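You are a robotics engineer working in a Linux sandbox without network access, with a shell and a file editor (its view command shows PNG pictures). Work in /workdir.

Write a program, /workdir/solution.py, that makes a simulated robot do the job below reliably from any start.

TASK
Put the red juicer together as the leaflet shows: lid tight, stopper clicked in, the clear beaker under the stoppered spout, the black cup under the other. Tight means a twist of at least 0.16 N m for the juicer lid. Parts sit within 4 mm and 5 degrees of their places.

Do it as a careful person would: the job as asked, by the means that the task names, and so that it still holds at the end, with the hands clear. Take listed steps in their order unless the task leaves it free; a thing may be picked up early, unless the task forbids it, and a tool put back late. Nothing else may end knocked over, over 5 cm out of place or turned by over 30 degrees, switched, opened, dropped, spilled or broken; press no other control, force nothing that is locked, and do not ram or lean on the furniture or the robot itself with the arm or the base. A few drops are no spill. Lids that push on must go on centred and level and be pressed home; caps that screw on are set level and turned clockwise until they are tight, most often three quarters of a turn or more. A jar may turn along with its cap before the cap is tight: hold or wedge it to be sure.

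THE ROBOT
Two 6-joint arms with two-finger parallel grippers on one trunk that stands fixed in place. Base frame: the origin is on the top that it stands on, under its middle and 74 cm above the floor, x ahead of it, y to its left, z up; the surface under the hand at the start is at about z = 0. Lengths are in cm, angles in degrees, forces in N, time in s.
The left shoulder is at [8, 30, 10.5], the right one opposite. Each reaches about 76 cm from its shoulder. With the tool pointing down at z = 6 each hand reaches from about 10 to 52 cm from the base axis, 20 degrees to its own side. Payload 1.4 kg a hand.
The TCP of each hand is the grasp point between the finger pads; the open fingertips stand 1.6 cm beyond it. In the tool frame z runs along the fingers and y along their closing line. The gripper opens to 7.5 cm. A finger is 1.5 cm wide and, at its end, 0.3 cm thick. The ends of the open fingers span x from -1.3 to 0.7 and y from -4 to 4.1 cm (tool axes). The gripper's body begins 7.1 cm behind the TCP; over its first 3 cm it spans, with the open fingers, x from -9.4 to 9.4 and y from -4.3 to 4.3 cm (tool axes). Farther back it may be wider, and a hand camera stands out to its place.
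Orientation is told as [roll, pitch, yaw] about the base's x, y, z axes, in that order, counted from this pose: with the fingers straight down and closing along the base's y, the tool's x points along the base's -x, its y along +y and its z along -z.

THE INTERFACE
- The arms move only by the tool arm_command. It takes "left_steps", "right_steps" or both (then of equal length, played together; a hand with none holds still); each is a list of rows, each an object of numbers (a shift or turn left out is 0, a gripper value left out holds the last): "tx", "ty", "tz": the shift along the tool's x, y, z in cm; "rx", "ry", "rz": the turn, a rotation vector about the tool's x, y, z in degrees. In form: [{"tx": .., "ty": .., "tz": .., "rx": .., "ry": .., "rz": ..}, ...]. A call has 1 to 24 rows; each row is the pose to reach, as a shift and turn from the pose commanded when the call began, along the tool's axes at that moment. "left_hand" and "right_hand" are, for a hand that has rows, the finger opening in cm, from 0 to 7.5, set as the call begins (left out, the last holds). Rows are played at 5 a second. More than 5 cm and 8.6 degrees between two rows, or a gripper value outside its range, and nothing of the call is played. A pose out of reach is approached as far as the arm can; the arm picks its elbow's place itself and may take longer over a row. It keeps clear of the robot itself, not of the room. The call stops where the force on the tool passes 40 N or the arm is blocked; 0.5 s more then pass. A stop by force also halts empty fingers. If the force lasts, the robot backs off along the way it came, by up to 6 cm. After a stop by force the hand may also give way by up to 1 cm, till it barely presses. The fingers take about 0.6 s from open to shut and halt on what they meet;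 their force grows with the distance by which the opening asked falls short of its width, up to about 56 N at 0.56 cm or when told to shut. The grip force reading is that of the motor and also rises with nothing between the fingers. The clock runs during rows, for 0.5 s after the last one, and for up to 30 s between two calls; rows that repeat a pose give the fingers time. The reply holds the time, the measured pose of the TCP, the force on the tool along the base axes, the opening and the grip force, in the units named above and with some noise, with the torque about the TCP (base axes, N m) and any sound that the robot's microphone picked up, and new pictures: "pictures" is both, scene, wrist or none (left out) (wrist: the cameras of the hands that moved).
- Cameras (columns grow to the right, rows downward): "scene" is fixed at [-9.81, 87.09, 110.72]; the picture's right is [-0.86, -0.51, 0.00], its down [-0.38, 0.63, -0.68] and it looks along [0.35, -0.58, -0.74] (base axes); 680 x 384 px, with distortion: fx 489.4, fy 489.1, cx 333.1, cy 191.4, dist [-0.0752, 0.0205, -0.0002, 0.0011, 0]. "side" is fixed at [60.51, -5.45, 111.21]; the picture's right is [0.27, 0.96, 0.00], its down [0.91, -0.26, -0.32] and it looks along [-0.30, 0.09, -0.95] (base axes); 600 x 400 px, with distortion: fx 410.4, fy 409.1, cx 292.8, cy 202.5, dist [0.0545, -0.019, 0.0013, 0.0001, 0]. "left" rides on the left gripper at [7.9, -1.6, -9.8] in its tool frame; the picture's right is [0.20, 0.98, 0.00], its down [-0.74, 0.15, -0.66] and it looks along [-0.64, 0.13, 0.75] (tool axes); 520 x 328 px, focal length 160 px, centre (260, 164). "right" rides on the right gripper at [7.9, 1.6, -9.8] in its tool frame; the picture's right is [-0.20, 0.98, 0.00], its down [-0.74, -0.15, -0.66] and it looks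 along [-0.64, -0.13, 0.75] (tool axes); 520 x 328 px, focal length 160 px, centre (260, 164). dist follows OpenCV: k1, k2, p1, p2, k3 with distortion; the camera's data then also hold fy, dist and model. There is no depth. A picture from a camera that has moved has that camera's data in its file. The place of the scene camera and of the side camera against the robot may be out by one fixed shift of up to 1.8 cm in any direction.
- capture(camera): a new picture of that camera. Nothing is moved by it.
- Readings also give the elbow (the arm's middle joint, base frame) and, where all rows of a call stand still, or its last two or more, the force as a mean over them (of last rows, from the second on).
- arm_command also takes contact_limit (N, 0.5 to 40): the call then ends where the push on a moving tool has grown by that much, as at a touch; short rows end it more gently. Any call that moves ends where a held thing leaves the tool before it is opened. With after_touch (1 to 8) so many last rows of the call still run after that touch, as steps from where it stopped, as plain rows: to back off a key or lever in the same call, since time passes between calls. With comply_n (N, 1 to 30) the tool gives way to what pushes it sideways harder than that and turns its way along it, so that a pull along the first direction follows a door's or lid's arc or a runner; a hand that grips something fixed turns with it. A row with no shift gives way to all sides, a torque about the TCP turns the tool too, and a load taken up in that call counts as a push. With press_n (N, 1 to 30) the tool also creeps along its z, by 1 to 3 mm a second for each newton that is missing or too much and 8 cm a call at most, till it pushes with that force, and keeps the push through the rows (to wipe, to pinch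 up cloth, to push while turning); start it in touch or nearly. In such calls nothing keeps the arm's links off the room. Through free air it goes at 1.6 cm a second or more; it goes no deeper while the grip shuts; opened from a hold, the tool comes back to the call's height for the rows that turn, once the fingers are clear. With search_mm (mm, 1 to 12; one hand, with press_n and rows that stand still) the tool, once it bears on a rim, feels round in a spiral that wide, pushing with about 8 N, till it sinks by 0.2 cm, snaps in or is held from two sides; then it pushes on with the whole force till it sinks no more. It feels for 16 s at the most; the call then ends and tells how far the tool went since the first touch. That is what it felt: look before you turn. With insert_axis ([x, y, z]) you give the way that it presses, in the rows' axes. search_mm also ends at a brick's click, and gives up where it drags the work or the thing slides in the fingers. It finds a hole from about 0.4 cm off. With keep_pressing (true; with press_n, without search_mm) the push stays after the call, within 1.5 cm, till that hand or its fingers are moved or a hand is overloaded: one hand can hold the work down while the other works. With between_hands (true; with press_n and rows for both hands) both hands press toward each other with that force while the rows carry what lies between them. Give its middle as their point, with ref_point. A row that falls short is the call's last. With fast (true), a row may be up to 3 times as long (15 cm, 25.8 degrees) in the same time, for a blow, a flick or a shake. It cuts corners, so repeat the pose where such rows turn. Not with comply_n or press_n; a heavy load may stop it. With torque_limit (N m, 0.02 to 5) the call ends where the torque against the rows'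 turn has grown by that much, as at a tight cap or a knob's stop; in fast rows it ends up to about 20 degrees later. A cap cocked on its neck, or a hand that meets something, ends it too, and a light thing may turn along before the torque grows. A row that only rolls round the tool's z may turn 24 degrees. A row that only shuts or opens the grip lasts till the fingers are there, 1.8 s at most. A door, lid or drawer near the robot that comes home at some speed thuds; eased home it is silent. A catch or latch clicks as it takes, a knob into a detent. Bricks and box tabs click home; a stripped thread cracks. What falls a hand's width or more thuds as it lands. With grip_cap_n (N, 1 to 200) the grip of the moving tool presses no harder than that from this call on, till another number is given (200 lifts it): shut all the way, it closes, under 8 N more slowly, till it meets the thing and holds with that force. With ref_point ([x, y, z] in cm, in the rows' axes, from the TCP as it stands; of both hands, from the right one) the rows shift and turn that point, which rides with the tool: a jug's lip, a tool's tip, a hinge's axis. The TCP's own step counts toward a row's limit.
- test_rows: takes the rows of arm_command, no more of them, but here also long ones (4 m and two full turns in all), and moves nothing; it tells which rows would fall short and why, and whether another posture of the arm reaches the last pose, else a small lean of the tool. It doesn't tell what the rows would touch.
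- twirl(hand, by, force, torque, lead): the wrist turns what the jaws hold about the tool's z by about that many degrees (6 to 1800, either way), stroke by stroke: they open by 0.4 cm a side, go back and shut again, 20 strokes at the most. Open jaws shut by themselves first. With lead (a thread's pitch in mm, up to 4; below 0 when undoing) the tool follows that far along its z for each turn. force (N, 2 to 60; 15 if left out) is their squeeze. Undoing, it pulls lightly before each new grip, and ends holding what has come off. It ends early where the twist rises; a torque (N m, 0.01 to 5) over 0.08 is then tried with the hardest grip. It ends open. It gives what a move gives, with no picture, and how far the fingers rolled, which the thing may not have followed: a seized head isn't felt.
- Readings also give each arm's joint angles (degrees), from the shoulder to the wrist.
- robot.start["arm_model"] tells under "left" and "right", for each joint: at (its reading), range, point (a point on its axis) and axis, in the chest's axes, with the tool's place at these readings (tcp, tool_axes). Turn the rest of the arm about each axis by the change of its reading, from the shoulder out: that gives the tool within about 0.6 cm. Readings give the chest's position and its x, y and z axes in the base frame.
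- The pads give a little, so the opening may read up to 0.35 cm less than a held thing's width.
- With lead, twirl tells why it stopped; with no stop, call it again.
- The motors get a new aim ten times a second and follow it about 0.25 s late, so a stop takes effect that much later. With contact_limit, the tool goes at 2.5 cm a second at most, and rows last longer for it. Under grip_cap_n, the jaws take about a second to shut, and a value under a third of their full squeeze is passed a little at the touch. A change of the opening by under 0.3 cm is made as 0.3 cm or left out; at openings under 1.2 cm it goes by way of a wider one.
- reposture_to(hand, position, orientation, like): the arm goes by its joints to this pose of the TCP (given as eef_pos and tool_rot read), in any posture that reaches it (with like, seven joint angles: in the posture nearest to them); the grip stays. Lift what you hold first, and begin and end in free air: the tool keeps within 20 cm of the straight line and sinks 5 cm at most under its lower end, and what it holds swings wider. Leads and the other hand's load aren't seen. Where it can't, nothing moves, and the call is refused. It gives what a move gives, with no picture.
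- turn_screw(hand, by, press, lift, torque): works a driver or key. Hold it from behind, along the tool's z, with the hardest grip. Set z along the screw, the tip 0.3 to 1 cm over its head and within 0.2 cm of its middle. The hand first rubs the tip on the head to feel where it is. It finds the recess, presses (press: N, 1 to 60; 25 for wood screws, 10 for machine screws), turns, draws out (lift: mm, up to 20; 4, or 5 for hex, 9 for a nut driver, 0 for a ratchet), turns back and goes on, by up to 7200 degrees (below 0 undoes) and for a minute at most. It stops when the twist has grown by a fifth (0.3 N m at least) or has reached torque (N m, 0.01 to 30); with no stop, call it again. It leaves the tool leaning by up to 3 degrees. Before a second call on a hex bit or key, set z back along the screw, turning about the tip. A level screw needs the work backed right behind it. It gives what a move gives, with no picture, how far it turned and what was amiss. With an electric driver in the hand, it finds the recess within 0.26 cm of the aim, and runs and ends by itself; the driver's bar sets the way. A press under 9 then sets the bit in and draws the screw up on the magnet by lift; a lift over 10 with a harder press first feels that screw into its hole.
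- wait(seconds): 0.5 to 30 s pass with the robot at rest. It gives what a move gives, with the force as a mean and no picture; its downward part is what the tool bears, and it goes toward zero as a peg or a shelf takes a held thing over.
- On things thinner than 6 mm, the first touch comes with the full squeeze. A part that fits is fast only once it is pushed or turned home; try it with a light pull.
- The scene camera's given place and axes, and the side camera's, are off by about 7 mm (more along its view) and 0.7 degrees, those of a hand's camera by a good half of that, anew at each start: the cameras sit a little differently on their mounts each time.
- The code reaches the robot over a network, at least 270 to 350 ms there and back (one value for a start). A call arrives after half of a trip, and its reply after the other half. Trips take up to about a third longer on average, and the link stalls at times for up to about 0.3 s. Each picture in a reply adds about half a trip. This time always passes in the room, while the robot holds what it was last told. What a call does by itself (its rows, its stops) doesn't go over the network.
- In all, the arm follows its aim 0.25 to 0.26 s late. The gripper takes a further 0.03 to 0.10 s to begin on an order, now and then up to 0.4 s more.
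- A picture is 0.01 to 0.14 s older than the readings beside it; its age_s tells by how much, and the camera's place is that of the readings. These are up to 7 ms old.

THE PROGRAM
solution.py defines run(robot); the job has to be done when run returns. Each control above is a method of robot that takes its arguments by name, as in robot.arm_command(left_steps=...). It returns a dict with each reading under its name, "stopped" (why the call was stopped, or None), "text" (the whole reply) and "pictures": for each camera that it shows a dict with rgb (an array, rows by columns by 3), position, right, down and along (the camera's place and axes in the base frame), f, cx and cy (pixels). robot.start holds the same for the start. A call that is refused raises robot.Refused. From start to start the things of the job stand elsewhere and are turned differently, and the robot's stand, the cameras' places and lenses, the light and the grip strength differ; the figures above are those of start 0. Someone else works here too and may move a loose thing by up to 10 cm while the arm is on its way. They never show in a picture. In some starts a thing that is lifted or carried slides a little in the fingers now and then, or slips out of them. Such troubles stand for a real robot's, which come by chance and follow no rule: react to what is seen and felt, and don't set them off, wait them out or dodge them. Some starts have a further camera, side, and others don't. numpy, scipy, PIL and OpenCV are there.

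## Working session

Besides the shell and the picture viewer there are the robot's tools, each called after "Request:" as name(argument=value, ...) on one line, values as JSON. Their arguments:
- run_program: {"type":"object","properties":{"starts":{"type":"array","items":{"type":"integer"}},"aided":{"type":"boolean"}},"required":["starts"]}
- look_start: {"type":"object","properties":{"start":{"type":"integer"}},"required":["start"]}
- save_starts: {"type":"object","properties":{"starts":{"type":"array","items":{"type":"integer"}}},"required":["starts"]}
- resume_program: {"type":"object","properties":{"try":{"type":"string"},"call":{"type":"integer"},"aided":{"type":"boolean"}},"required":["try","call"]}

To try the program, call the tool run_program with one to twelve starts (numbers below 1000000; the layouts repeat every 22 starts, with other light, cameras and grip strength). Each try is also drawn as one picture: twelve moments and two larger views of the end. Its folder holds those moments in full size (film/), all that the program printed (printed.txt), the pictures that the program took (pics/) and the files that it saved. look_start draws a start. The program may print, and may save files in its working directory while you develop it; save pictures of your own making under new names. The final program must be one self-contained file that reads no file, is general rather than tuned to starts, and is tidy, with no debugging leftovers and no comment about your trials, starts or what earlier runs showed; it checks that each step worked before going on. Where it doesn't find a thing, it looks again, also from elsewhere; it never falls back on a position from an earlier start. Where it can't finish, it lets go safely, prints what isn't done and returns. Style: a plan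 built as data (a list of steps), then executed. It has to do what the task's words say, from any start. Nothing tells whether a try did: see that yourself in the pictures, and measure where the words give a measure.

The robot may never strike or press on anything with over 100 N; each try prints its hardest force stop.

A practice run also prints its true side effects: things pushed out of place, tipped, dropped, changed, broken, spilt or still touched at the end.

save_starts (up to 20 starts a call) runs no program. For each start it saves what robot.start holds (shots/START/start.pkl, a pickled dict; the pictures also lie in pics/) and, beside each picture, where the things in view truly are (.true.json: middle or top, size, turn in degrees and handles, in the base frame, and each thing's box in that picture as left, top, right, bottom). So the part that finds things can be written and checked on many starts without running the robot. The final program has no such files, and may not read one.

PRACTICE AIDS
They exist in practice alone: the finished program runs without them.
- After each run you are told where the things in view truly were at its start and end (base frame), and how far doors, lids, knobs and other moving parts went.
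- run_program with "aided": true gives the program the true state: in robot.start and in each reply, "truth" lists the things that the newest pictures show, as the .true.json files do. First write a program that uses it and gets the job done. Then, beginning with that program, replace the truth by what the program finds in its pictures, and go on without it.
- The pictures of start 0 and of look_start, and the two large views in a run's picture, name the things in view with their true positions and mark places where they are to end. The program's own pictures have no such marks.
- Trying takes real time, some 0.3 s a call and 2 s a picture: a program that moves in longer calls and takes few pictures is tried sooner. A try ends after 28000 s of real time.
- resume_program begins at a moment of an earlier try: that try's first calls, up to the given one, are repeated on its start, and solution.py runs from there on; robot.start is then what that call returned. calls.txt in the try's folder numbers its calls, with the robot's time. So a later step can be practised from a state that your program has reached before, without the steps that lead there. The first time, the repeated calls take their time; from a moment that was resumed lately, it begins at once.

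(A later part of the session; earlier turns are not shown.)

```bash
cd /workdir && cat src/cell.py src/belief.py
```

```text
from itertools import islice
from hands import *
# --- cut ---

# ----------------------------------------------------------------------------------------
# The work cell: both hands, the cameras, and what is known of the parts and of the clutter.
# ----------------------------------------------------------------------------------------

PLAUSIBLE = 0.2                     # likeness from which a place is worth a closer look
CONFIRMED = 0.5                     # share of a part's expected edges that proves it to be there
CERTAIN = 0.6                       # share that does so where it was not expected
MISSING = 0.35                      # share under which it may have gone
VANTAGES = np.array([standing(yaw=heading) @ pose(axes=euler("y", -tilt) @ TOOL_DOWN @ euler("z", roll)) @ pose((1, 0, -back))
                     for heading in range(0, 360, 20) for tilt in (20, 35, 50, 65)
                     for roll in (-90, 0, 90) for back in (13, 22)])


class Cell:
    def __init__(self, robot):
        self.robot, self.belief = robot, Belief()
        self.hands = [Hand(robot, side, self.belief) for side in SIDES]
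        self.cameras = {name: Frame(self.belief, None, camera_pose(data), spreads(1.2, 0.7))
                        for name, data in robot.start["pictures"].items() if name not in SIDES}
        self.things, self.clutter = {}, cKDTree(np.empty((0, 3)))
        self.screwed = 0.0              # degrees by which the lid has been turned on its thread

    def other(self, hand):
        return self.hands[hand is self.hands[0]]

    def pose_of(self, name):
        """A part's pose; None stands for the table."""
        return self.things[name].pose if name else np.eye(4)

    def scene(self, *without):
        """The poses of the parts, less the named ones and those that ride on them."""
        gone = [self.things[name] for name in without if name in self.things]
        return {name: thing.pose for name, thing in self.things.items() if not thing.rides_on(gone)}

    def less(self, names):
        """The cell as it would be without some loose parts."""
        rest = copy.copy(self)
        rest.things = {name: thing for name, thing in self.things.items() if name not in names}
        return rest

    def loose(self):
        """The parts that stand on the table."""
        return [name for name, thing in self.things.items() if thing.parent is None]

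    def bottom_of(self, name):
        """The part on the table that a part rides on, or that it is."""
        return next((other for other in self.loose() if name not in self.scene(other)), name)

    def put(self, name, on, frame, deviations):
        """Take a part to have this pose in the room, and to rest on another one or on the table."""
        parent, local = self.things.get(on), inverse(self.pose_of(on)) @ frame
        if not parent:
            local, deviations = standing(*frame[:2, 3], 0, yaw_of(frame)), deviations * STANDING
        if name in self.things:
            self.things[name].reset(parent, local, deviations)
        else:
            self.things[name] = Frame(self.belief, parent, local, deviations)

    # -- seeing ---------------------------------------------------------------------------

    def hide_robot(self, picture, holder=None):
        picture.hide_spheres(np.vstack([MAST_SPHERES] + [
            hand.tool.chain.column if hand is holder else hand.spheres() for hand in self.hands]))
        return picture

    def hand_picture(self, hand, lasting=False):
        """A picture from a hand's camera; a lasting one can still be used once the hand has moved."""
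        picture = self.hide_robot(hand.capture(), hand)
        if lasting:
            if hand.opening > WIDE_OPEN - 0.2:
                hand.check_mount(picture)
            picture.camera = hand.camera.frozen()
        return picture

    def fixed_pictures(self, reply=None):
        """A picture from each fixed camera: a new one, or the one in a reply."""
        return [self.hide_robot(Picture((reply or self.robot.capture(camera=name))["pictures"][name], camera))
                for name, camera in self.cameras.items()]

    def track(self, picture, name):
        """Refine a part's pose from a picture.  Returns how well it shows there; None if out of sight."""
        picture.refresh()
        thing, scene = self.things[name], self.scene()
        outline = Outline.of_part(picture, scene, name)
        if outline.weights.sum() < 6:
            return None
        jacobian = relative_jacobian(thing, picture.camera)
        prior, twist = self.belief.doubt(jacobian) + MODEL_ERROR, np.zeros(6)
        if outline.wander(picture, thing.pose, prior) > 1.5:
            twist = outline.search(picture, thing.pose, prior)
            outline = Outline.of_part(picture, {**scene, name: twisted(thing.pose, twist)}, name)
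            if outline.weights.sum() < 6:
                return 0.0
        twist, posterior, agreement = outline.fit(picture, thing.pose, prior, twist)
        if agreement > CONFIRMED and twist @ np.linalg.solve(prior, twist) < 40:
            self.belief.update(jacobian, prior, twist, posterior)
            return agreement
        return min(agreement, CONFIRMED)

    def confirms(self, picture, name):
        return (self.track(picture, name) or 0) > CONFIRMED

    def study(self, picture, within=45):
        """Track the parts near a camera, those that look largest first; returns how well each shows."""
        distances = {name: np.linalg.norm(apply(frame, PARTS[name].middle) - picture.eye[:3, 3])
                     for name, frame in self.scene().items()}
        names = sorted(distances, key=lambda name: distances[name] / PARTS[name].span)
        agreements = {name: self.track(picture, name) for name in names if distances[name] < within}
        return {name: agreement for name, agreement in agreements.items() if agreement is not None}

    def look(self, hand, name=None):
        """Look with a hand's camera; returns the parts that it confirms.  A named one is searched for."""
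        picture = self.hand_picture(hand)
        seen = {part for part, agreement in self.study(picture).items() if agreement > CONFIRMED}

        def is_nearby():
            self.things[name].loosen(spreads(0.6, 5))
            return (self.track(picture, name) or 0) > CERTAIN

        if name and name not in seen and self.belief.bears_out(is_nearby):
            seen.add(name)
        return seen

    def find(self, name, pictures):
        """Search the table for a part, and confirm it by its outline.  Returns whether it was found."""
        known = self.pose_of(name) if name in self.things else None
        rests = [picture.without(self.scene(name)) for picture in pictures]
        pictures = sorted(pictures, key=Picture.slack)

        def stands_at(frame):
            self.put(name, None, frame, spreads(pictures[0].slack() + 0.8, 6))
            agreements = [self.track(picture, name) for picture in pictures]
            agreements = [agreement for agreement in agreements if agreement is not None]
            return agreements and np.percentile(agreements, 75) > CONFIRMED

        for frame, merit in islice(candidates(rests, name, known), 3):
            if merit > PLAUSIBLE and self.belief.bears_out(partial(stands_at, frame)):
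                return True
            if known is None:
                self.things.pop(name, None)
        return False

    def map_clutter(self, pictures):
        """Carve out what else stands on the table.  Where the arms park, there is known to be room."""
        points = clutter_points(pictures, self.scene())
        arms = np.vstack([hand.spheres(mirrored(PARKED, hand.side)) for hand in self.hands])
        self.clutter = cKDTree(points[(cdist(points, arms[:, :3]) - arms[:, 3]).min(1) > 4.5])

    def review(self):
        """Check the table with the fixed cameras, and follow up the parts that have been moved."""
        pictures = self.fixed_pictures()
        reports = [self.study(picture, np.inf) for picture in pictures]
        for name in self.loose():
            if max((report[name] for report in reports if name in report), default=1) < MISSING:
                self.find(name, pictures)

    def views(self, point, count=3):
        """Yield new pictures of a point, each time from another side."""
        sights = []
        for _ in range(count):
            options = [(*self.vantage(hand, point, sights), hand) for hand in self.hands if not hand.load]
            cost, target, hand = min(options, key=lambda option: option[0])
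            if np.isinf(cost):
                return
            if not self.other(hand).load:
                self.park(self.other(hand))
            self.travel(hand, target, WIDE_OPEN)
            sights.append(unit(hand.camera.pose[:3, 3] - point))
            yield [self.hand_picture(hand, lasting=True), *self.fixed_pictures()]

    def vantage(self, hand, point, sights):
        """The cost and the pose of a hand's best view of a point, away from the sights tried before."""
        space, tools = self.space(hand, parked=not self.other(hand).load), shifted(VANTAGES, point)
        tools = tools[tools[:, 2, 3] > 16]
        eyes = apply(tools, hand.mount[None, :3, 3])[:, 0]
        line = np.linspace(point + 8 * unit(eyes - point), eyes, 8, axis=1)
        blocked = space.gaps_to_things(np.insert(line, 3, 1.0, axis=-1)).min(1) < 0
        repeated = np.max([unit(eyes - point) @ sight for sight in sights] + [0 * blocked + 0.5], axis=0)
        cost = (space.strain(tools[:, None], WIDE_OPEN, 2) + 8 * np.abs(unit(eyes - point)[:, 2] - 0.65)
                + np.linalg.norm(eyes - point, axis=1) / 8 + 10 * blocked + 20 * repeated)
        return cost.min(), tools[cost.argmin()]

    def measure(self, name):
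        """Look at a part on the table from two sides, which tells its place better than any one view."""
        views = self.views(apply(self.pose_of(name), PARTS[name].middle), 4)
        reports = ([self.study(picture, np.inf) for picture in pictures][0] for pictures in views)
        if not list(islice((report for report in reports if report.get(name, 0) > CONFIRMED), 2)):
            self.locate(name)

    def locate(self, name):
        """Find a part that is not where it was thought to be."""
        place, pictures = self.pose_of(name)[:3, 3] * (1, 1, 0), []
        for fresh in self.views(place + PARTS[name].middle):
            for picture in fresh:
                self.study(picture)
            pictures = [picture for picture in pictures if picture.camera not in self.cameras.values()] + fresh
            if self.find(name, pictures):
                return
        raise Failure(f"the {name} is not to be found standing on the table")

    # -- moving ---------------------------------------------------------------------------

    def space(self, hand, scene=None, parked=False):
        """The room for one hand, with the other one where it is or parked."""
        other = self.other(hand)
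        spheres = other.spheres(mirrored(PARKED, other.side) if parked else None)
        return Space(hand.tool.true_chain(), self.scene() if scene is None else scene, self.clutter, spheres,
                     hand.mishaps)

    def travel(self, hand, target, opening=None):
        """Take the hand through free air to a pose."""
        for _ in range(3):
            space = self.space(hand, self.scene(hand.load))
            load = hand.load and (hand.load, self.things[hand.load].local)
            postures = space.path(hand.joints, space.chain.solve(target), max(hand.opening, opening or 0), load)
            if postures is None:
                break
            hand.swing(postures, opening=opening)
            if hand.is_at(target, spreads(2.5, 10)):
                return
        raise Failure(f"the {hand.side} hand has no free way")

    def park(self, hand):
        target = hand.tool.true_chain().forward(mirrored(PARKED, hand.side))[0]
        if np.linalg.norm(target[:3, 3] - hand.pose[:3, 3]) > 4:
            self.travel(hand, target)
import copy
from scipy.linalg import block_diag
from planning import *
# --- cut ---

# ----------------------------------------------------------------------------------------
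# What is known of every pose, as one Kalman filter.  The arms' readings are off by some
# degrees, so their errors are estimated along with the cameras' mounts and the parts' places.
# ----------------------------------------------------------------------------------------

STANDING = (1, 1, 0.01, 0.01, 0.01, 1)      # scales the doubt about a thing that rests on the table
PINCHED = (1, 0.6, 1, 0.7, 1, 0.7)          # and about one between the fingers, in the tool's axes


class Belief:
    """The joint covariance of small corrections to all its members."""

    def __init__(self):
        self.members, self.covariance = [], np.zeros((0, 0))

    def enrol(self, member, deviations):
        member.slots = np.arange(len(deviations)) + len(self.covariance)
        self.members.append(member)
        self.covariance = block_diag(self.covariance, np.diag(deviations ** 2))

    def loosen(self, slots, deviations, kept=1.0, basis=np.eye(6)):
        """Keep only a share of what is known about some corrections, and add fresh doubt."""
        self.covariance[slots] *= kept
        self.covariance[:, slots] *= kept
        self.covariance[np.ix_(slots, slots)] += basis * np.square(deviations) @ basis.T

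    def bears_out(self, guess):
        """Call a function that tests a guess; where it returns false, all that it has changed is forgotten."""
        members, covariance = list(self.members), self.covariance.copy()
        states = [dict(vars(member)) for member in members]
        if guess():
            return True
        self.members, self.covariance = members, covariance
        for member, state in zip(members, states):
            vars(member).update(state)
        return False

    def doubt(self, jacobian):
        return jacobian @ self.covariance @ jacobian.T

    def update(self, jacobian, prior, twist, posterior=None):
        """Take in that a twist with the prior covariance came out as given, with the posterior."""
        gain = self.covariance @ jacobian.T @ np.linalg.inv(prior)
        for member in self.members:
            member.correct(gain[member.slots] @ twist)
        if posterior is not None:
            self.covariance -= gain @ (prior - posterior) @ gain.T
            self.covariance = (self.covariance + self.covariance.T) / 2


class Frame:
    """An uncertain pose that rides on a parent: a tool, another frame, or None for the room."""

    def __init__(self, belief, parent, local, deviations):
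        self.belief, self.parent, self.local = belief, parent, local
        belief.enrol(self, deviations)

    @property
    def pose(self):
        return self.parent.pose @ self.local if self.parent else self.local

    def jacobian(self):
        """How the corrections move this frame, as twists about the room's origin."""
        result = self.parent.jacobian() if self.parent else np.zeros((6, len(self.belief.covariance)))
        result[:, self.slots] = adjoint(self.pose)
        return result

    def correct(self, change):
        self.local = twisted(self.local, change)

    def reset(self, parent, local, deviations):
        self.parent, self.local = parent, local
        self.belief.loosen(self.slots, deviations, kept=0)

    def loosen(self, deviations):
        """Allow for a small move: a held thing swings about the fingers, one on the table stays upright."""
        if isinstance(self.parent, Tool):
            self.belief.loosen(self.slots, deviations * PINCHED, basis=adjoint(inverse(self.local)))
        else:
            self.belief.loosen(self.slots, deviations * (1 if self.parent else STANDING))

    def rides_on(self, frames):
        return self in frames or (isinstance(self.parent, Frame) and self.parent.rides_on(frames))

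    def ride_on(self, parent):
        """Change the parent, keeping the pose and all that is known about it."""
        rows, covariance = relative_jacobian(self, parent), self.belief.covariance
        self.parent, self.local = parent, inverse(parent.pose) @ self.pose if parent else self.pose
        covariance[self.slots] = rows @ covariance
        covariance[:, self.slots] = covariance @ rows.T

    def frozen(self):
        """A frame that stays where this one is now, and shares its doubt."""
        twin = Frame(self.belief, self, np.eye(4), np.zeros(6))
        twin.ride_on(None)
        return twin

    def doubt(self, observer=None):
        """The covariance of this frame's twist against an observer, or against the room."""
        return self.belief.doubt(relative_jacobian(self, observer))


class Tool:
    """Where a tool truly is, given where its motors say that it is."""
    OFFSETS, STAND, PLAY = slice(0, 6), slice(6, 12), slice(12, 18)
    SAG = np.radians([0, 0, 0, 0.6, 0.9, 0.64])       # for each N m of load
    PLAY_SPREAD = spreads(0.1, 0.25)                    # what the model misses; it fades with travel

    def __init__(self, belief, chain, reading):
        self.belief, self.chain, self.reading = belief, chain, reading
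        self.errors = np.r_[np.zeros(6), 0, 0, -0.5, 0, np.radians(-0.9), 0, np.zeros(6)]
        belief.enrol(self, np.r_[np.radians([0.4, 0.5, 0.5, 3, 1.5, 2]), spreads((1.2, 0.8, 0.8), (0.3, 0.5, 0.01)),
                                 self.PLAY_SPREAD])

    @property
    def pose(self):
        return self.truly(self.reading)

    def posture(self, reading):
        """The true joint angles, and the pose of the arm's stand against its nominal place."""
        joints, foot = self.chain.solve(reading), pose(self.chain.foot)
        stand = twisted(foot, self.errors[self.STAND]) @ inverse(foot)
        return joints + np.degrees(self.errors[self.OFFSETS] + self.SAG * self.chain.wrist_loads(joints)), stand

    def truly(self, reading):
        joints, stand = self.posture(reading)
        return twisted(stand @ self.chain.forward(joints)[0], self.errors[self.PLAY])

    def reading_for(self, target):
        """The reading at which the tool truly has the target pose."""
        reading = self.chain.forward(self.true_chain().solve(target) - np.degrees(self.errors[self.OFFSETS]))[0]
        for _ in range(3):
            reading = reading @ inverse(self.truly(reading)) @ target
        return reading

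    def true_chain(self):
        """The arm's chain with its foot and joint limits where they truly are."""
        chain = copy.copy(self.chain)
        chain.foot = chain.foot + self.errors[self.STAND][:3]
        chain.limits = chain.limits + np.degrees(self.errors[self.OFFSETS])[:, None]
        return chain

    def jacobian(self):
        joints, stand = self.posture(self.reading)
        points, axes = self.chain.axes(joints)
        result = np.zeros((6, len(self.belief.covariance)))
        result[:, self.slots] = np.hstack([adjoint(stand) @ np.vstack([np.cross(points, axes).T, axes.T]),
                                           adjoint(stand @ pose(self.chain.foot)), adjoint(self.pose)])
        return result

    def correct(self, change):
        self.errors = self.errors + change

    def moved_to(self, reading):
        kept = np.exp(-np.linalg.norm(twist_between(self.reading, reading) / spreads(25, 60)))
        self.errors[self.PLAY] *= kept
        self.belief.loosen(self.slots[self.PLAY], self.PLAY_SPREAD * np.sqrt(1 - kept ** 2), kept)
        self.reading = reading


def relative_jacobian(frame, observer):
    """How the corrections move a frame against an observer, as twists in its own axes."""
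    return adjoint(inverse(frame.pose)) @ (frame.jacobian() - (observer.jacobian() if observer else 0))
```

```bash
cd /workdir && cat tools/ks.sh && tools/ks.sh '' 16 3; tail -3 /tmp/ks.err; cat src/hands.py
```

```text
#!/bin/bash
# ks.sh "opts" a b c ... : kinsim on two cores
o=$1; shift; printf '%s\n' "$@" | xargs -P2 -n1 /workdir/tools/py /workdir/tools/kinsim.py $o 2>/tmp/ks.err | sort -n | cut -c1-${W:-330}
3 ok t98 move-105(0 0)(t39) move-30(0 0)(t18) stay dru:l20>(40 52) dru:l50 wip:l45 str:l45 aug:l55 lid:l45 hop:l55 pus:l60 sto:r50 bea:l45 ~4 cup:l45 ~4
16 ok t68 move-30(-7 -7)(t33) stay dru:l15>(38 36) dru:l55 wip:l50 str:l55 aug:l60 lid:l55 hop:l60 pus:l70 sto:r50 bea:l55 cup:r60 ~3
from finding import *
# --- cut ---

# ----------------------------------------------------------------------------------------
# One arm with its gripper and camera.  All poses given to it are true poses of the tool.
# ----------------------------------------------------------------------------------------

WIDE_OPEN = 7.5
ROWS_PER_CALL = 24
BRISK, CARRYING, GENTLE = spreads(4.2, 7.2), spreads(3.2, 5.5), spreads(0.8, 3.0)     # longest rows
PARKED = np.array([-45, -42, 122, 38, 90, 0.0])


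def read_pose(reply, side):
    return pose(reply[f"{side}_eef_pos"], euler("xyz", *reply[f"{side}_tool_rot"]) @ TOOL_DOWN)


def mirrored(joints, side):
    """A posture of the left arm, for the arm on the given side."""
    return joints if side == "left" else (joints - (0, 0, 0, 0, 180, 0)) * (-1, 1, 1, 1, -1, -1)


def paced(poses, longest):
    """Indices into finely spaced poses that make rows which start and end slowly."""
    shifts = np.linalg.norm(np.diff(poses[:, :3, 3], axis=0), axis=1)
    turns = np.linalg.norm(turn_of(poses[1:, :3, :3] @ np.swapaxes(poses[:-1, :3, :3], 1, 2)), axis=1)
    effort = np.r_[0, np.cumsum(np.maximum(shifts / longest[0], turns / longest[3]))]
    count = int(effort[-1]) + 3
    speeds = np.minimum(np.minimum(np.arange(count), np.arange(count)[::-1]) / 3 + 1 / 3, 1)
    marks = np.cumsum(speeds) / speeds.sum() * effort[-1]
    return np.minimum(np.searchsorted(effort, marks), len(poses) - 1)


class Hand:
    def __init__(self, robot, side, belief):
        self.robot, self.side, self.belief = robot, side, belief
        self.aim = read_pose(robot.start, side)         # the pose last commanded, as the motors count
        self.tool = Tool(belief, Chain(side, robot.start), self.aim)
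        self.mount = inverse(self.aim) @ camera_pose(robot.start["pictures"][side])
        self.camera = Frame(belief, self.tool, self.mount, spreads(0.3, 0.35))
        self.opening, self.twist, self.sounds = robot.start[f"{side}_grip_width"], 0.0, ""
        self.load = None                                # the name of the part that it carries
        self.mishaps = []                               # poses at which a step has failed

    @property
    def pose(self):
        return self.tool.pose

    @property
    def joints(self):
        return self.tool.true_chain().solve(self.pose)

    def spheres(self, joints=None):
        """Rough spheres around the whole arm, as it stands or in a given posture."""
        chain = self.tool.true_chain()
        joints = self.joints if joints is None else joints
        fingers = beads((-1, 0, -2), (-4, 0, -6), 6.0)
        return np.vstack([carried(chain.forward(joints)[0], np.vstack([fingers, chain.palm])),
                          chain.link_spheres(joints), chain.column])

    def command(self, readings, origin, opening=None, **options):
        """Play rows that lead from an origin to the given poses.  Returns whether they were cut short."""
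        steps = inverse(origin) @ np.array(readings)
        shifts, turns = steps[:, :3, 3], turn_of(steps)
        rows = np.c_[shifts, np.degrees(turns)].tolist()
        options[f"{self.side}_steps"] = [dict(zip(("tx", "ty", "tz", "rx", "ry", "rz"), row)) for row in rows]
        if opening is not None:
            options[f"{self.side}_hand"] = float(np.clip(opening, 0, WIDE_OPEN))
        try:
            reply = self.robot.arm_command(**options)
        except self.robot.Refused as refusal:
            raise Failure(f"a move of the {self.side} hand was refused ({refusal})") from refusal
        self.tool.moved_to(read_pose(reply, self.side))
        self.opening, self.twist = reply[f"{self.side}_grip_width"], reply[f"{self.side}_moment"][2]
        self.sounds += str(reply.get("heard") or "")
        stopped = reply["stopped"] or ""
        short = bool(stopped) or any("out of reach" in key for key in reply)
        self.aim = self.tool.reading if short else self.aim @ pose(shifts[-1], rotation(turns[-1]))
        if "left the tool" in stopped:
            name, self.load = self.load or "grip", None
            raise Failure(f"the {self.side} hand lost the {name}")
        if stopped and not options.keys() & {"torque_limit", "search_mm"}:
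            raise Failure(stopped)
        return short

    def follow(self, poses, **options):
        """Move through true poses, counted from where the tool has got to."""
        readings, origin = [self.tool.reading_for(target) for target in poses], self.tool.reading
        for first in range(0, len(readings), ROWS_PER_CALL):
            batch = readings[first:first + ROWS_PER_CALL]
            if self.command(batch, origin, **options):
                return True
            origin = batch[-1]
        return False

    def glide(self, *targets, pace=GENTLE):
        """Move along straight lines through poses."""
        legs = [(start, twist_between(start, end)) for start, end in zip((self.pose, *targets), targets)]
        poses = np.array([nudged(start, share * twist) for start, twist in legs for share in np.linspace(0, 1, 100)])
        self.follow(poses[paced(poses, pace)])

    def swing(self, postures, **options):
        """Move through free air along straight lines of the joints."""
        joints = np.vstack([np.linspace(a, b, int(6 * np.abs(a - b).max()) + 2)
                            for a, b in zip(postures, postures[1:])])
        poses = self.tool.true_chain().forward(joints)[0]
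        self.follow(poses[paced(poses, CARRYING if self.load else BRISK)], **options)
        self.aim = self.tool.reading

    def settle(self, target, point=(0, 0, 0)):
        """Work off what friction leaves between the tool and a target; returns whether it got near.

        What counts most is the place of a point that rides with the tool.
        """
        for _ in range(4):
            miss = twist_between(self.pose @ pose(point), target @ pose(point))
            if (np.abs(miss) > spreads(0.1, 0.7)).any():
                self.follow([target])
        self.aim = self.tool.reading
        return self.is_at(target, spreads(0.55, 4))

    def is_at(self, target, within):
        return (np.abs(twist_between(self.pose, target)) < within).all()

    def lean(self, target, rows=2):
        """Go toward a near pose while in touch with something, without building up side force.

        The command is set beyond the target by the present lag, within bounds.
        """
        lag = np.clip(twist_between(self.tool.reading, self.aim), -spreads(0.4, 1.2), spreads(0.4, 1.2))
        self.aim_at(nudged(self.tool.reading_for(target), lag), rows)

    def aim_at(self, reading, rows):
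        twist = twist_between(self.aim, reading)
        rows = max(rows, int(np.abs(twist / CARRYING).max() * 1.8) + 1)
        return self.command([nudged(self.aim, share * twist) for share in np.linspace(0, 1, rows + 1)[1:]], self.aim)

    def relax(self):
        """Take back the push of a command that lies beyond where the tool has got to."""
        self.aim_at(self.tool.reading, 2)

    def feel_round(self, millimetres):
        """Press down lightly and spiral outward till the held part sinks."""
        self.command([self.aim] * 2, self.aim, press_n=4, search_mm=millimetres, insert_axis=(-self.pose[2, :3]).tolist())
        self.aim = self.tool.reading

    def set_fingers(self, opening, force=200):
        self.command([self.aim] * 2, self.aim, opening, grip_cap_n=force)

    def capture(self):
        """A picture from the hand's camera, with the hand's own shape hidden."""
        data = self.robot.capture(camera=self.side)["pictures"][self.side]
        self.tool.moved_to(camera_pose(data) @ inverse(self.mount))
        picture = Picture(data, self.camera)
        self.hide_from(picture)
        return picture

    def hide_from(self, picture):
        for piece in FINGER:
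            for side in (-1, 1):
                picture.hide_hull(apply(self.pose, (np.array(piece) + (0, self.opening / 2, 0)) * (1, side, 1)))
        for xs, ys, zs in (((-9.2, 0.7), (-6.2, 6.2), (-8, -6.3)), ((-8.5, 0), (-4.5, 4.5), (-13, -8))):
            picture.hide_hull(apply(self.pose, [(x, y, z) for x in xs for y in ys for z in zs]))

    def check_mount(self, picture):
        """Learn from the open fingers' edges how the camera sits on the hand."""
        points, tangents = along_lines(FINGER_EDGES[:, 0], FINGER_EDGES[:, 1], 0.1)
        points = points + (0, self.opening / 2, 0)
        outline = Outline(np.vstack([points, points * (1, -1, 1)]), np.vstack([tangents, tangents * (-1, 1, -1)]),
                          np.full((2 * len(points), 3), 0.7))
        outline.weights *= 0.3
        jacobian = relative_jacobian(self.tool, self.camera)
        prior = self.belief.doubt(jacobian) + MODEL_ERROR
        twist, posterior, agreement = outline.fit(picture, self.pose, prior, outline.search(picture, self.pose, prior))
        if agreement > 0.7:
            self.belief.update(jacobian, prior, twist, posterior)
        picture.refresh()
```

```bash
cd /workdir && cat tools/ds.py && cat src/parts.py && ls runs
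```

```text
from dev import *
from cell import *
SETS=sorted(glob.glob('/workdir/runs/*/survey.pkl'),key=lambda f:int(f.split('start')[1].split('/')[0]))
class R: pass
def truth_of(D):
    T={}
    for s in [D['start']]+D['shots']:
        for t in s['truth']: T[t['name']]=t
    return T
def raw(f,side=True):
    """cell without things, and views (picture, camera) as the program would have them"""
    D=pickle.load(open(f,'rb'));r=R();r.start=D['start'];c=Cell(r);T=truth_of(D);V=[]
    fixed={n:Frame(c.belief,None,camera_pose(r.start['pictures'][n]),spreads(1.2,.7)) for n in ('scene','side')[:1+side]}
    for n,cam in fixed.items():
        p=Picture(r.start['pictures'][n],cam);c.hide_robot(p);p.name=n+'0';V.append(p)
    for s in D['shots']:
        for h in c.hands: h.tool.moved_to(s['reading'][h.side]);h.opening=s['opening'][h.side]
        h=next((h for h in c.hands if h.side==s['cam']),None)
        if not h and s['cam'] not in fixed: continue
        cam=h.camera if h else fixed[s['cam']]
        p=Picture(s['data'],cam);p.name=s['cam']
        if h: h.hide_from(p);h.check_mount(p);p.camera=cam.frozen()
        c.hide_robot(p,h);V.append(p)
    return c,T,V
from dataclasses import dataclass
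from scipy.spatial import cKDTree
from geometry import *
# --- cut ---

# ----------------------------------------------------------------------------------------
# The juicer's parts.  Each has its origin on its axis, at its foot.  On the base and the
# drum the post and its fork lie along +y, the juice spout along -x, the pulp spout along +x.
# ----------------------------------------------------------------------------------------


@dataclass(frozen=True)
class Paint:
    """Red, green and blue as shares of the table's brightness, and how widely they vary."""
    colour: tuple
    shading: float          # in the logarithm of the brightness
    tinge: float            # in each colour's share of the brightness
    opacity: float = 1.0


BLACK, BROWN = Paint((0.25, 0.25, 0.25), 0.7, 0.1), Paint((0.31, 0.26, 0.23), 0.6, 0.1)
RED, ORANGE = Paint((0.55, 0.19, 0.19), 0.45, 0.42), Paint((0.62, 0.44, 0.24), 0.4, 0.22)
GREEN, STEEL = Paint((0.45, 0.7, 0.31), 0.45, 0.15), Paint((0.62, 0.64, 0.66), 0.6, 0.06)
MESH, TABLE = Paint((0.5, 0.46, 0.43), 0.35, 0.12), Paint((0.9, 0.9, 0.9), 0.25, 0.06)
SMOKE, HAZE = (Paint((0.69, 0.66, 0.635), 0.17, 0.028, opacity) for opacity in (0.14, 0.45))
FROST = Paint((0.8, 0.82, 0.81), 0.12, 0.022, 0.2)


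@dataclass
class Grip:
    """A pinch across a knob (radius 0) or across the wall of a rim."""
    radius: float
    height: float
    width: float
    opening: float
    depth: float            # from the fingertips back to the pinched point
    force: float = 200.0

    @property
    def point(self):
        """The pinched point, in the tool's axes."""
        return np.array([0.2, 0, FINGERTIP - self.depth])

    def poses(self, headings, tilt):
        """Tool poses in the part's frame; a rim is pinched on either side of the heading."""
        axes = euler("y", -tilt) @ TOOL_DOWN
        sides = (-self.radius, self.radius) if self.radius else (0.0,)
        return np.concatenate([standing(yaw=headings) @ pose((0, side, self.height), axes)
                               @ pose(-self.point) for side in sides])


class Part:
    """A shape to recognise and keep clear of; its look repeats every `period` degrees (0: round)."""

    def __init__(self, solids, grip=None, period=0):
        self.solids, self.grip, self.period = solids, grip, period
        points = thinned(np.vstack([solid.surface(0.15) for solid in solids]), 0.2)
        self.tree = cKDTree(points, leafsize=48, compact_nodes=False, balanced_tree=False)
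        self.skin = thinned(points, 1.4)
        self.height, self.radius = points[:, 2].max(), np.hypot(*points[:, :2].T).max()
        self.middle = UP * self.height / 2
        self.span = np.linalg.norm(points - self.middle, axis=1).max()


def ring(paint, inner, outer, bottom, top):
    return Lathe(paint, (inner, bottom), (outer, bottom), (outer, top), (inner, top), (inner, bottom))


def slab(paint, yaw, thickness, *section):
    """A plate that stands along a radius, from (radius, height) pairs."""
    corners = [(radius, side * thickness / 2, height) for radius, height in section for side in (-1, 1)]
    return Hull(paint, corners @ euler("z", yaw).T)


FINGERTIP = 1.6
SOCKET = (-9.22, 0.0, 3.54)
PARTS = {
    "base": Part([
        rounded_prism(RED, 2.53, (5.95, 0), (6.15, 3), (6.15, 7), (5.89, 11.17)),
        rounded_prism(BLACK, 2.53, (5.89, 11.17), (5.85, 12.26), (5.65, 12.46), (2, 12.73)),
        Hull(BLACK, [(side * x, y, z) for side in (-1, 1) for x, y, z in
                     [(x, y, z) for x, y in ((1.19, 7.11), (1.42, 7.34), (1.42, 9.04), (1.19, 9.27))
                      for z in (0, 17.5)] + [(1.02, 7.51, 17.96), (1.02, 8.87, 17.96)]]),
        box(BLACK, (-1.12, 1.12), (5.5, 7.3), (0, 11.9)),
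        box(BLACK, (-1.1, 1.1), (-6.39, -6), (2.54, 6.5)),
        Lathe(STEEL, (1.28, 12.86), (0.5, 12.96)),
        Lathe(STEEL, (0.5, 13), (0.5, 14.8), (0, 15.3), rough=1)], period=360),
    "drum": Part([
        ring(BLACK, 6.39, 6.54, 0, 0.74),
        Lathe(SMOKE, (6.39, 0.7), (6.39, 7.45)),
        Lathe(SMOKE, (6.15, 0.3), (6.15, 7.45), rough=1),
        Lathe(BLACK, (0, 6.2), (1.08, 6.2), (1.08, 10.78), (0, 10.78),
              frame=pose((0, 0, 1.16), euler("y", -90))),
        Lathe(BLACK, (1.04, 2), (1.04, SOCKET[2]), (0, SOCKET[2]), frame=standing(SOCKET[0])),
        box(BLACK, (6.2, 10.36), (-1.61, 1.61), (0.19, 2.17)),
        box(BLACK, (1.59, 2.0), (6.1, 8.58), (0.31, 4.4)),
        box(BLACK, (-2.0, -1.59), (6.1, 8.58), (0.31, 4.4))],
        Grip(6.28, 6.5, 0.25, 2.4, 1.4), period=360),
    "wiper": Part([
        ring(BLACK, 5.53, 5.96, 0, 0.42), ring(BLACK, 3.07, 3.7, 0, 0.5), ring(BLACK, 4.24, 4.59, 3.8, 4.95),
        *(box(BLACK, (3.1, 5.6), (-0.3, 0.3), (0, 0.42), yaw) for yaw in range(45, 360, 90)),
        *(slab(BLACK, yaw, 0.57, (3.51, 0.5), (3.84, 0.5), (4.29, 3.9), (4.62, 3.9)) for yaw in range(45, 360, 90)),
        *(slab(GREEN, yaw, 0.3, (4.17, 0.4), (5.94, 0.4), (5.94, 3.5), (4.5, 4.2)) for yaw in (45, 225))],
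        Grip(4.42, 4.55, 0.35, 2.0, 0.7), period=180),
    "strainer": Part([
        Lathe(ORANGE, (3.75, 4.54), (4.06, 4.54), (4.1, 6.28), (3.85, 6.28), (3.75, 4.54)),
        Lathe(ORANGE, (2.67, 0), (2.95, 0), (3.05, 0.77), (2.82, 0.77), (2.67, 0)),
        Lathe(MESH, (2.75, 0.7), (3.85, 4.55), rough=1)],
        Grip(3.96, 5.85, 0.25, 2.0, 0.7)),
    "auger": Part([
        Lathe(BROWN, (0, 0), (2.34, 0), (2.36, 0.45)),
        Lathe(BROWN, (2.36, 0.45), (3.13, 5.06), (1.09, 6), rough=0.2),
        Lathe(BROWN, (1.09, 6), (1.06, 7.28), (0, 7.28))],
        Grip(0, 6.85, 2.15, 4.5, 0.8, 25)),
    "lid": Part([
        ring(BLACK, 6.8, 6.93, 0, 1.21),
        Lathe(HAZE, (6.7, 0), (6.7, 1.25), (2.49, 2), rough=1),
        Lathe(HAZE, (2.49, 2), (2.49, 7.41)),
        Lathe(SMOKE, (2.25, 2), (2.25, 7.41), rough=1),
        Lathe(SMOKE, (2.49, 5.05), (2.85, 5.05), (2.85, 5.4), (2.49, 5.4), rough=1)],
        Grip(0, 5.4, 5.7, 7.5, 1.3)),
    "hopper": Part([
        Lathe(RED, (2.7, 0), (2.87, 0), (2.87, 2.05), (5.38, 3.93), (5.5, 5.1), (5.3, 5.1), (5.2, 4.0),
              (2.6, 2.1), (2.7, 0))],
        Grip(5.37, 4.75, 0.2, 1.8, 0.7)),
    "pusher": Part([
        Lathe(BLACK, (0, 0), (1.9, 0), (2.09, 5.01), (2.43, 5.01), (2.43, 5.48), (1.32, 5.48), (1.26, 8.84),
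              (0, 8.84))],
        Grip(0, 7.6, 2.55, 5.0, 1.3)),
    "stopper": Part([
        Lathe(GREEN, (0, 0), (0.65, 0), (0.65, 1.19), (1.15, 1.19), (1.15, 2.42), (0, 2.42))],
        Grip(0, 1.95, 2.3, 4.5, 0.7)),
    "beaker": Part([
        Lathe(FROST, (2.98, 0), (3.5, 10.5)),
        Lathe(FROST, (0, 0.3), (2.8, 0.3), (3.3, 10.5))],
        Grip(3.38, 9.7, 0.2, 2.0, 1.2, 30)),
    "cup": Part([
        Lathe(BLACK, (0, 0), (2.95, 0), (3.49, 10.47), (3.3, 10.47))],
        Grip(3.38, 9.7, 0.2, 2.0, 1.2, 30)),
}
002_start1
004_start0
005_start4
006_start0
006_start8
007_start0
008_start20
009_start0
010_start0
011_start0
012_start0
013_start0
014_start0
015_start0
016_start0
017_start0
018_start0
019_start1
019_start10
019_start12
019_start13
019_start15
019_start16
019_start18
019_start2
019_start21
019_start3
019_start5
019_start7
020_start0
020_start1
020_start12
020_start4
021_start0
021_start1
021_start11
021_start12
021_start3
021_start4
021_start6
021_start9
022_start0
022_start10
022_start13
022_start2
022_start4
022_start5
022_start7
022_start8
023_start37
023_start39
024_start14
024_start16
024_start17
024_start18
024_start19
024_start20
024_start21
024_start37
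```

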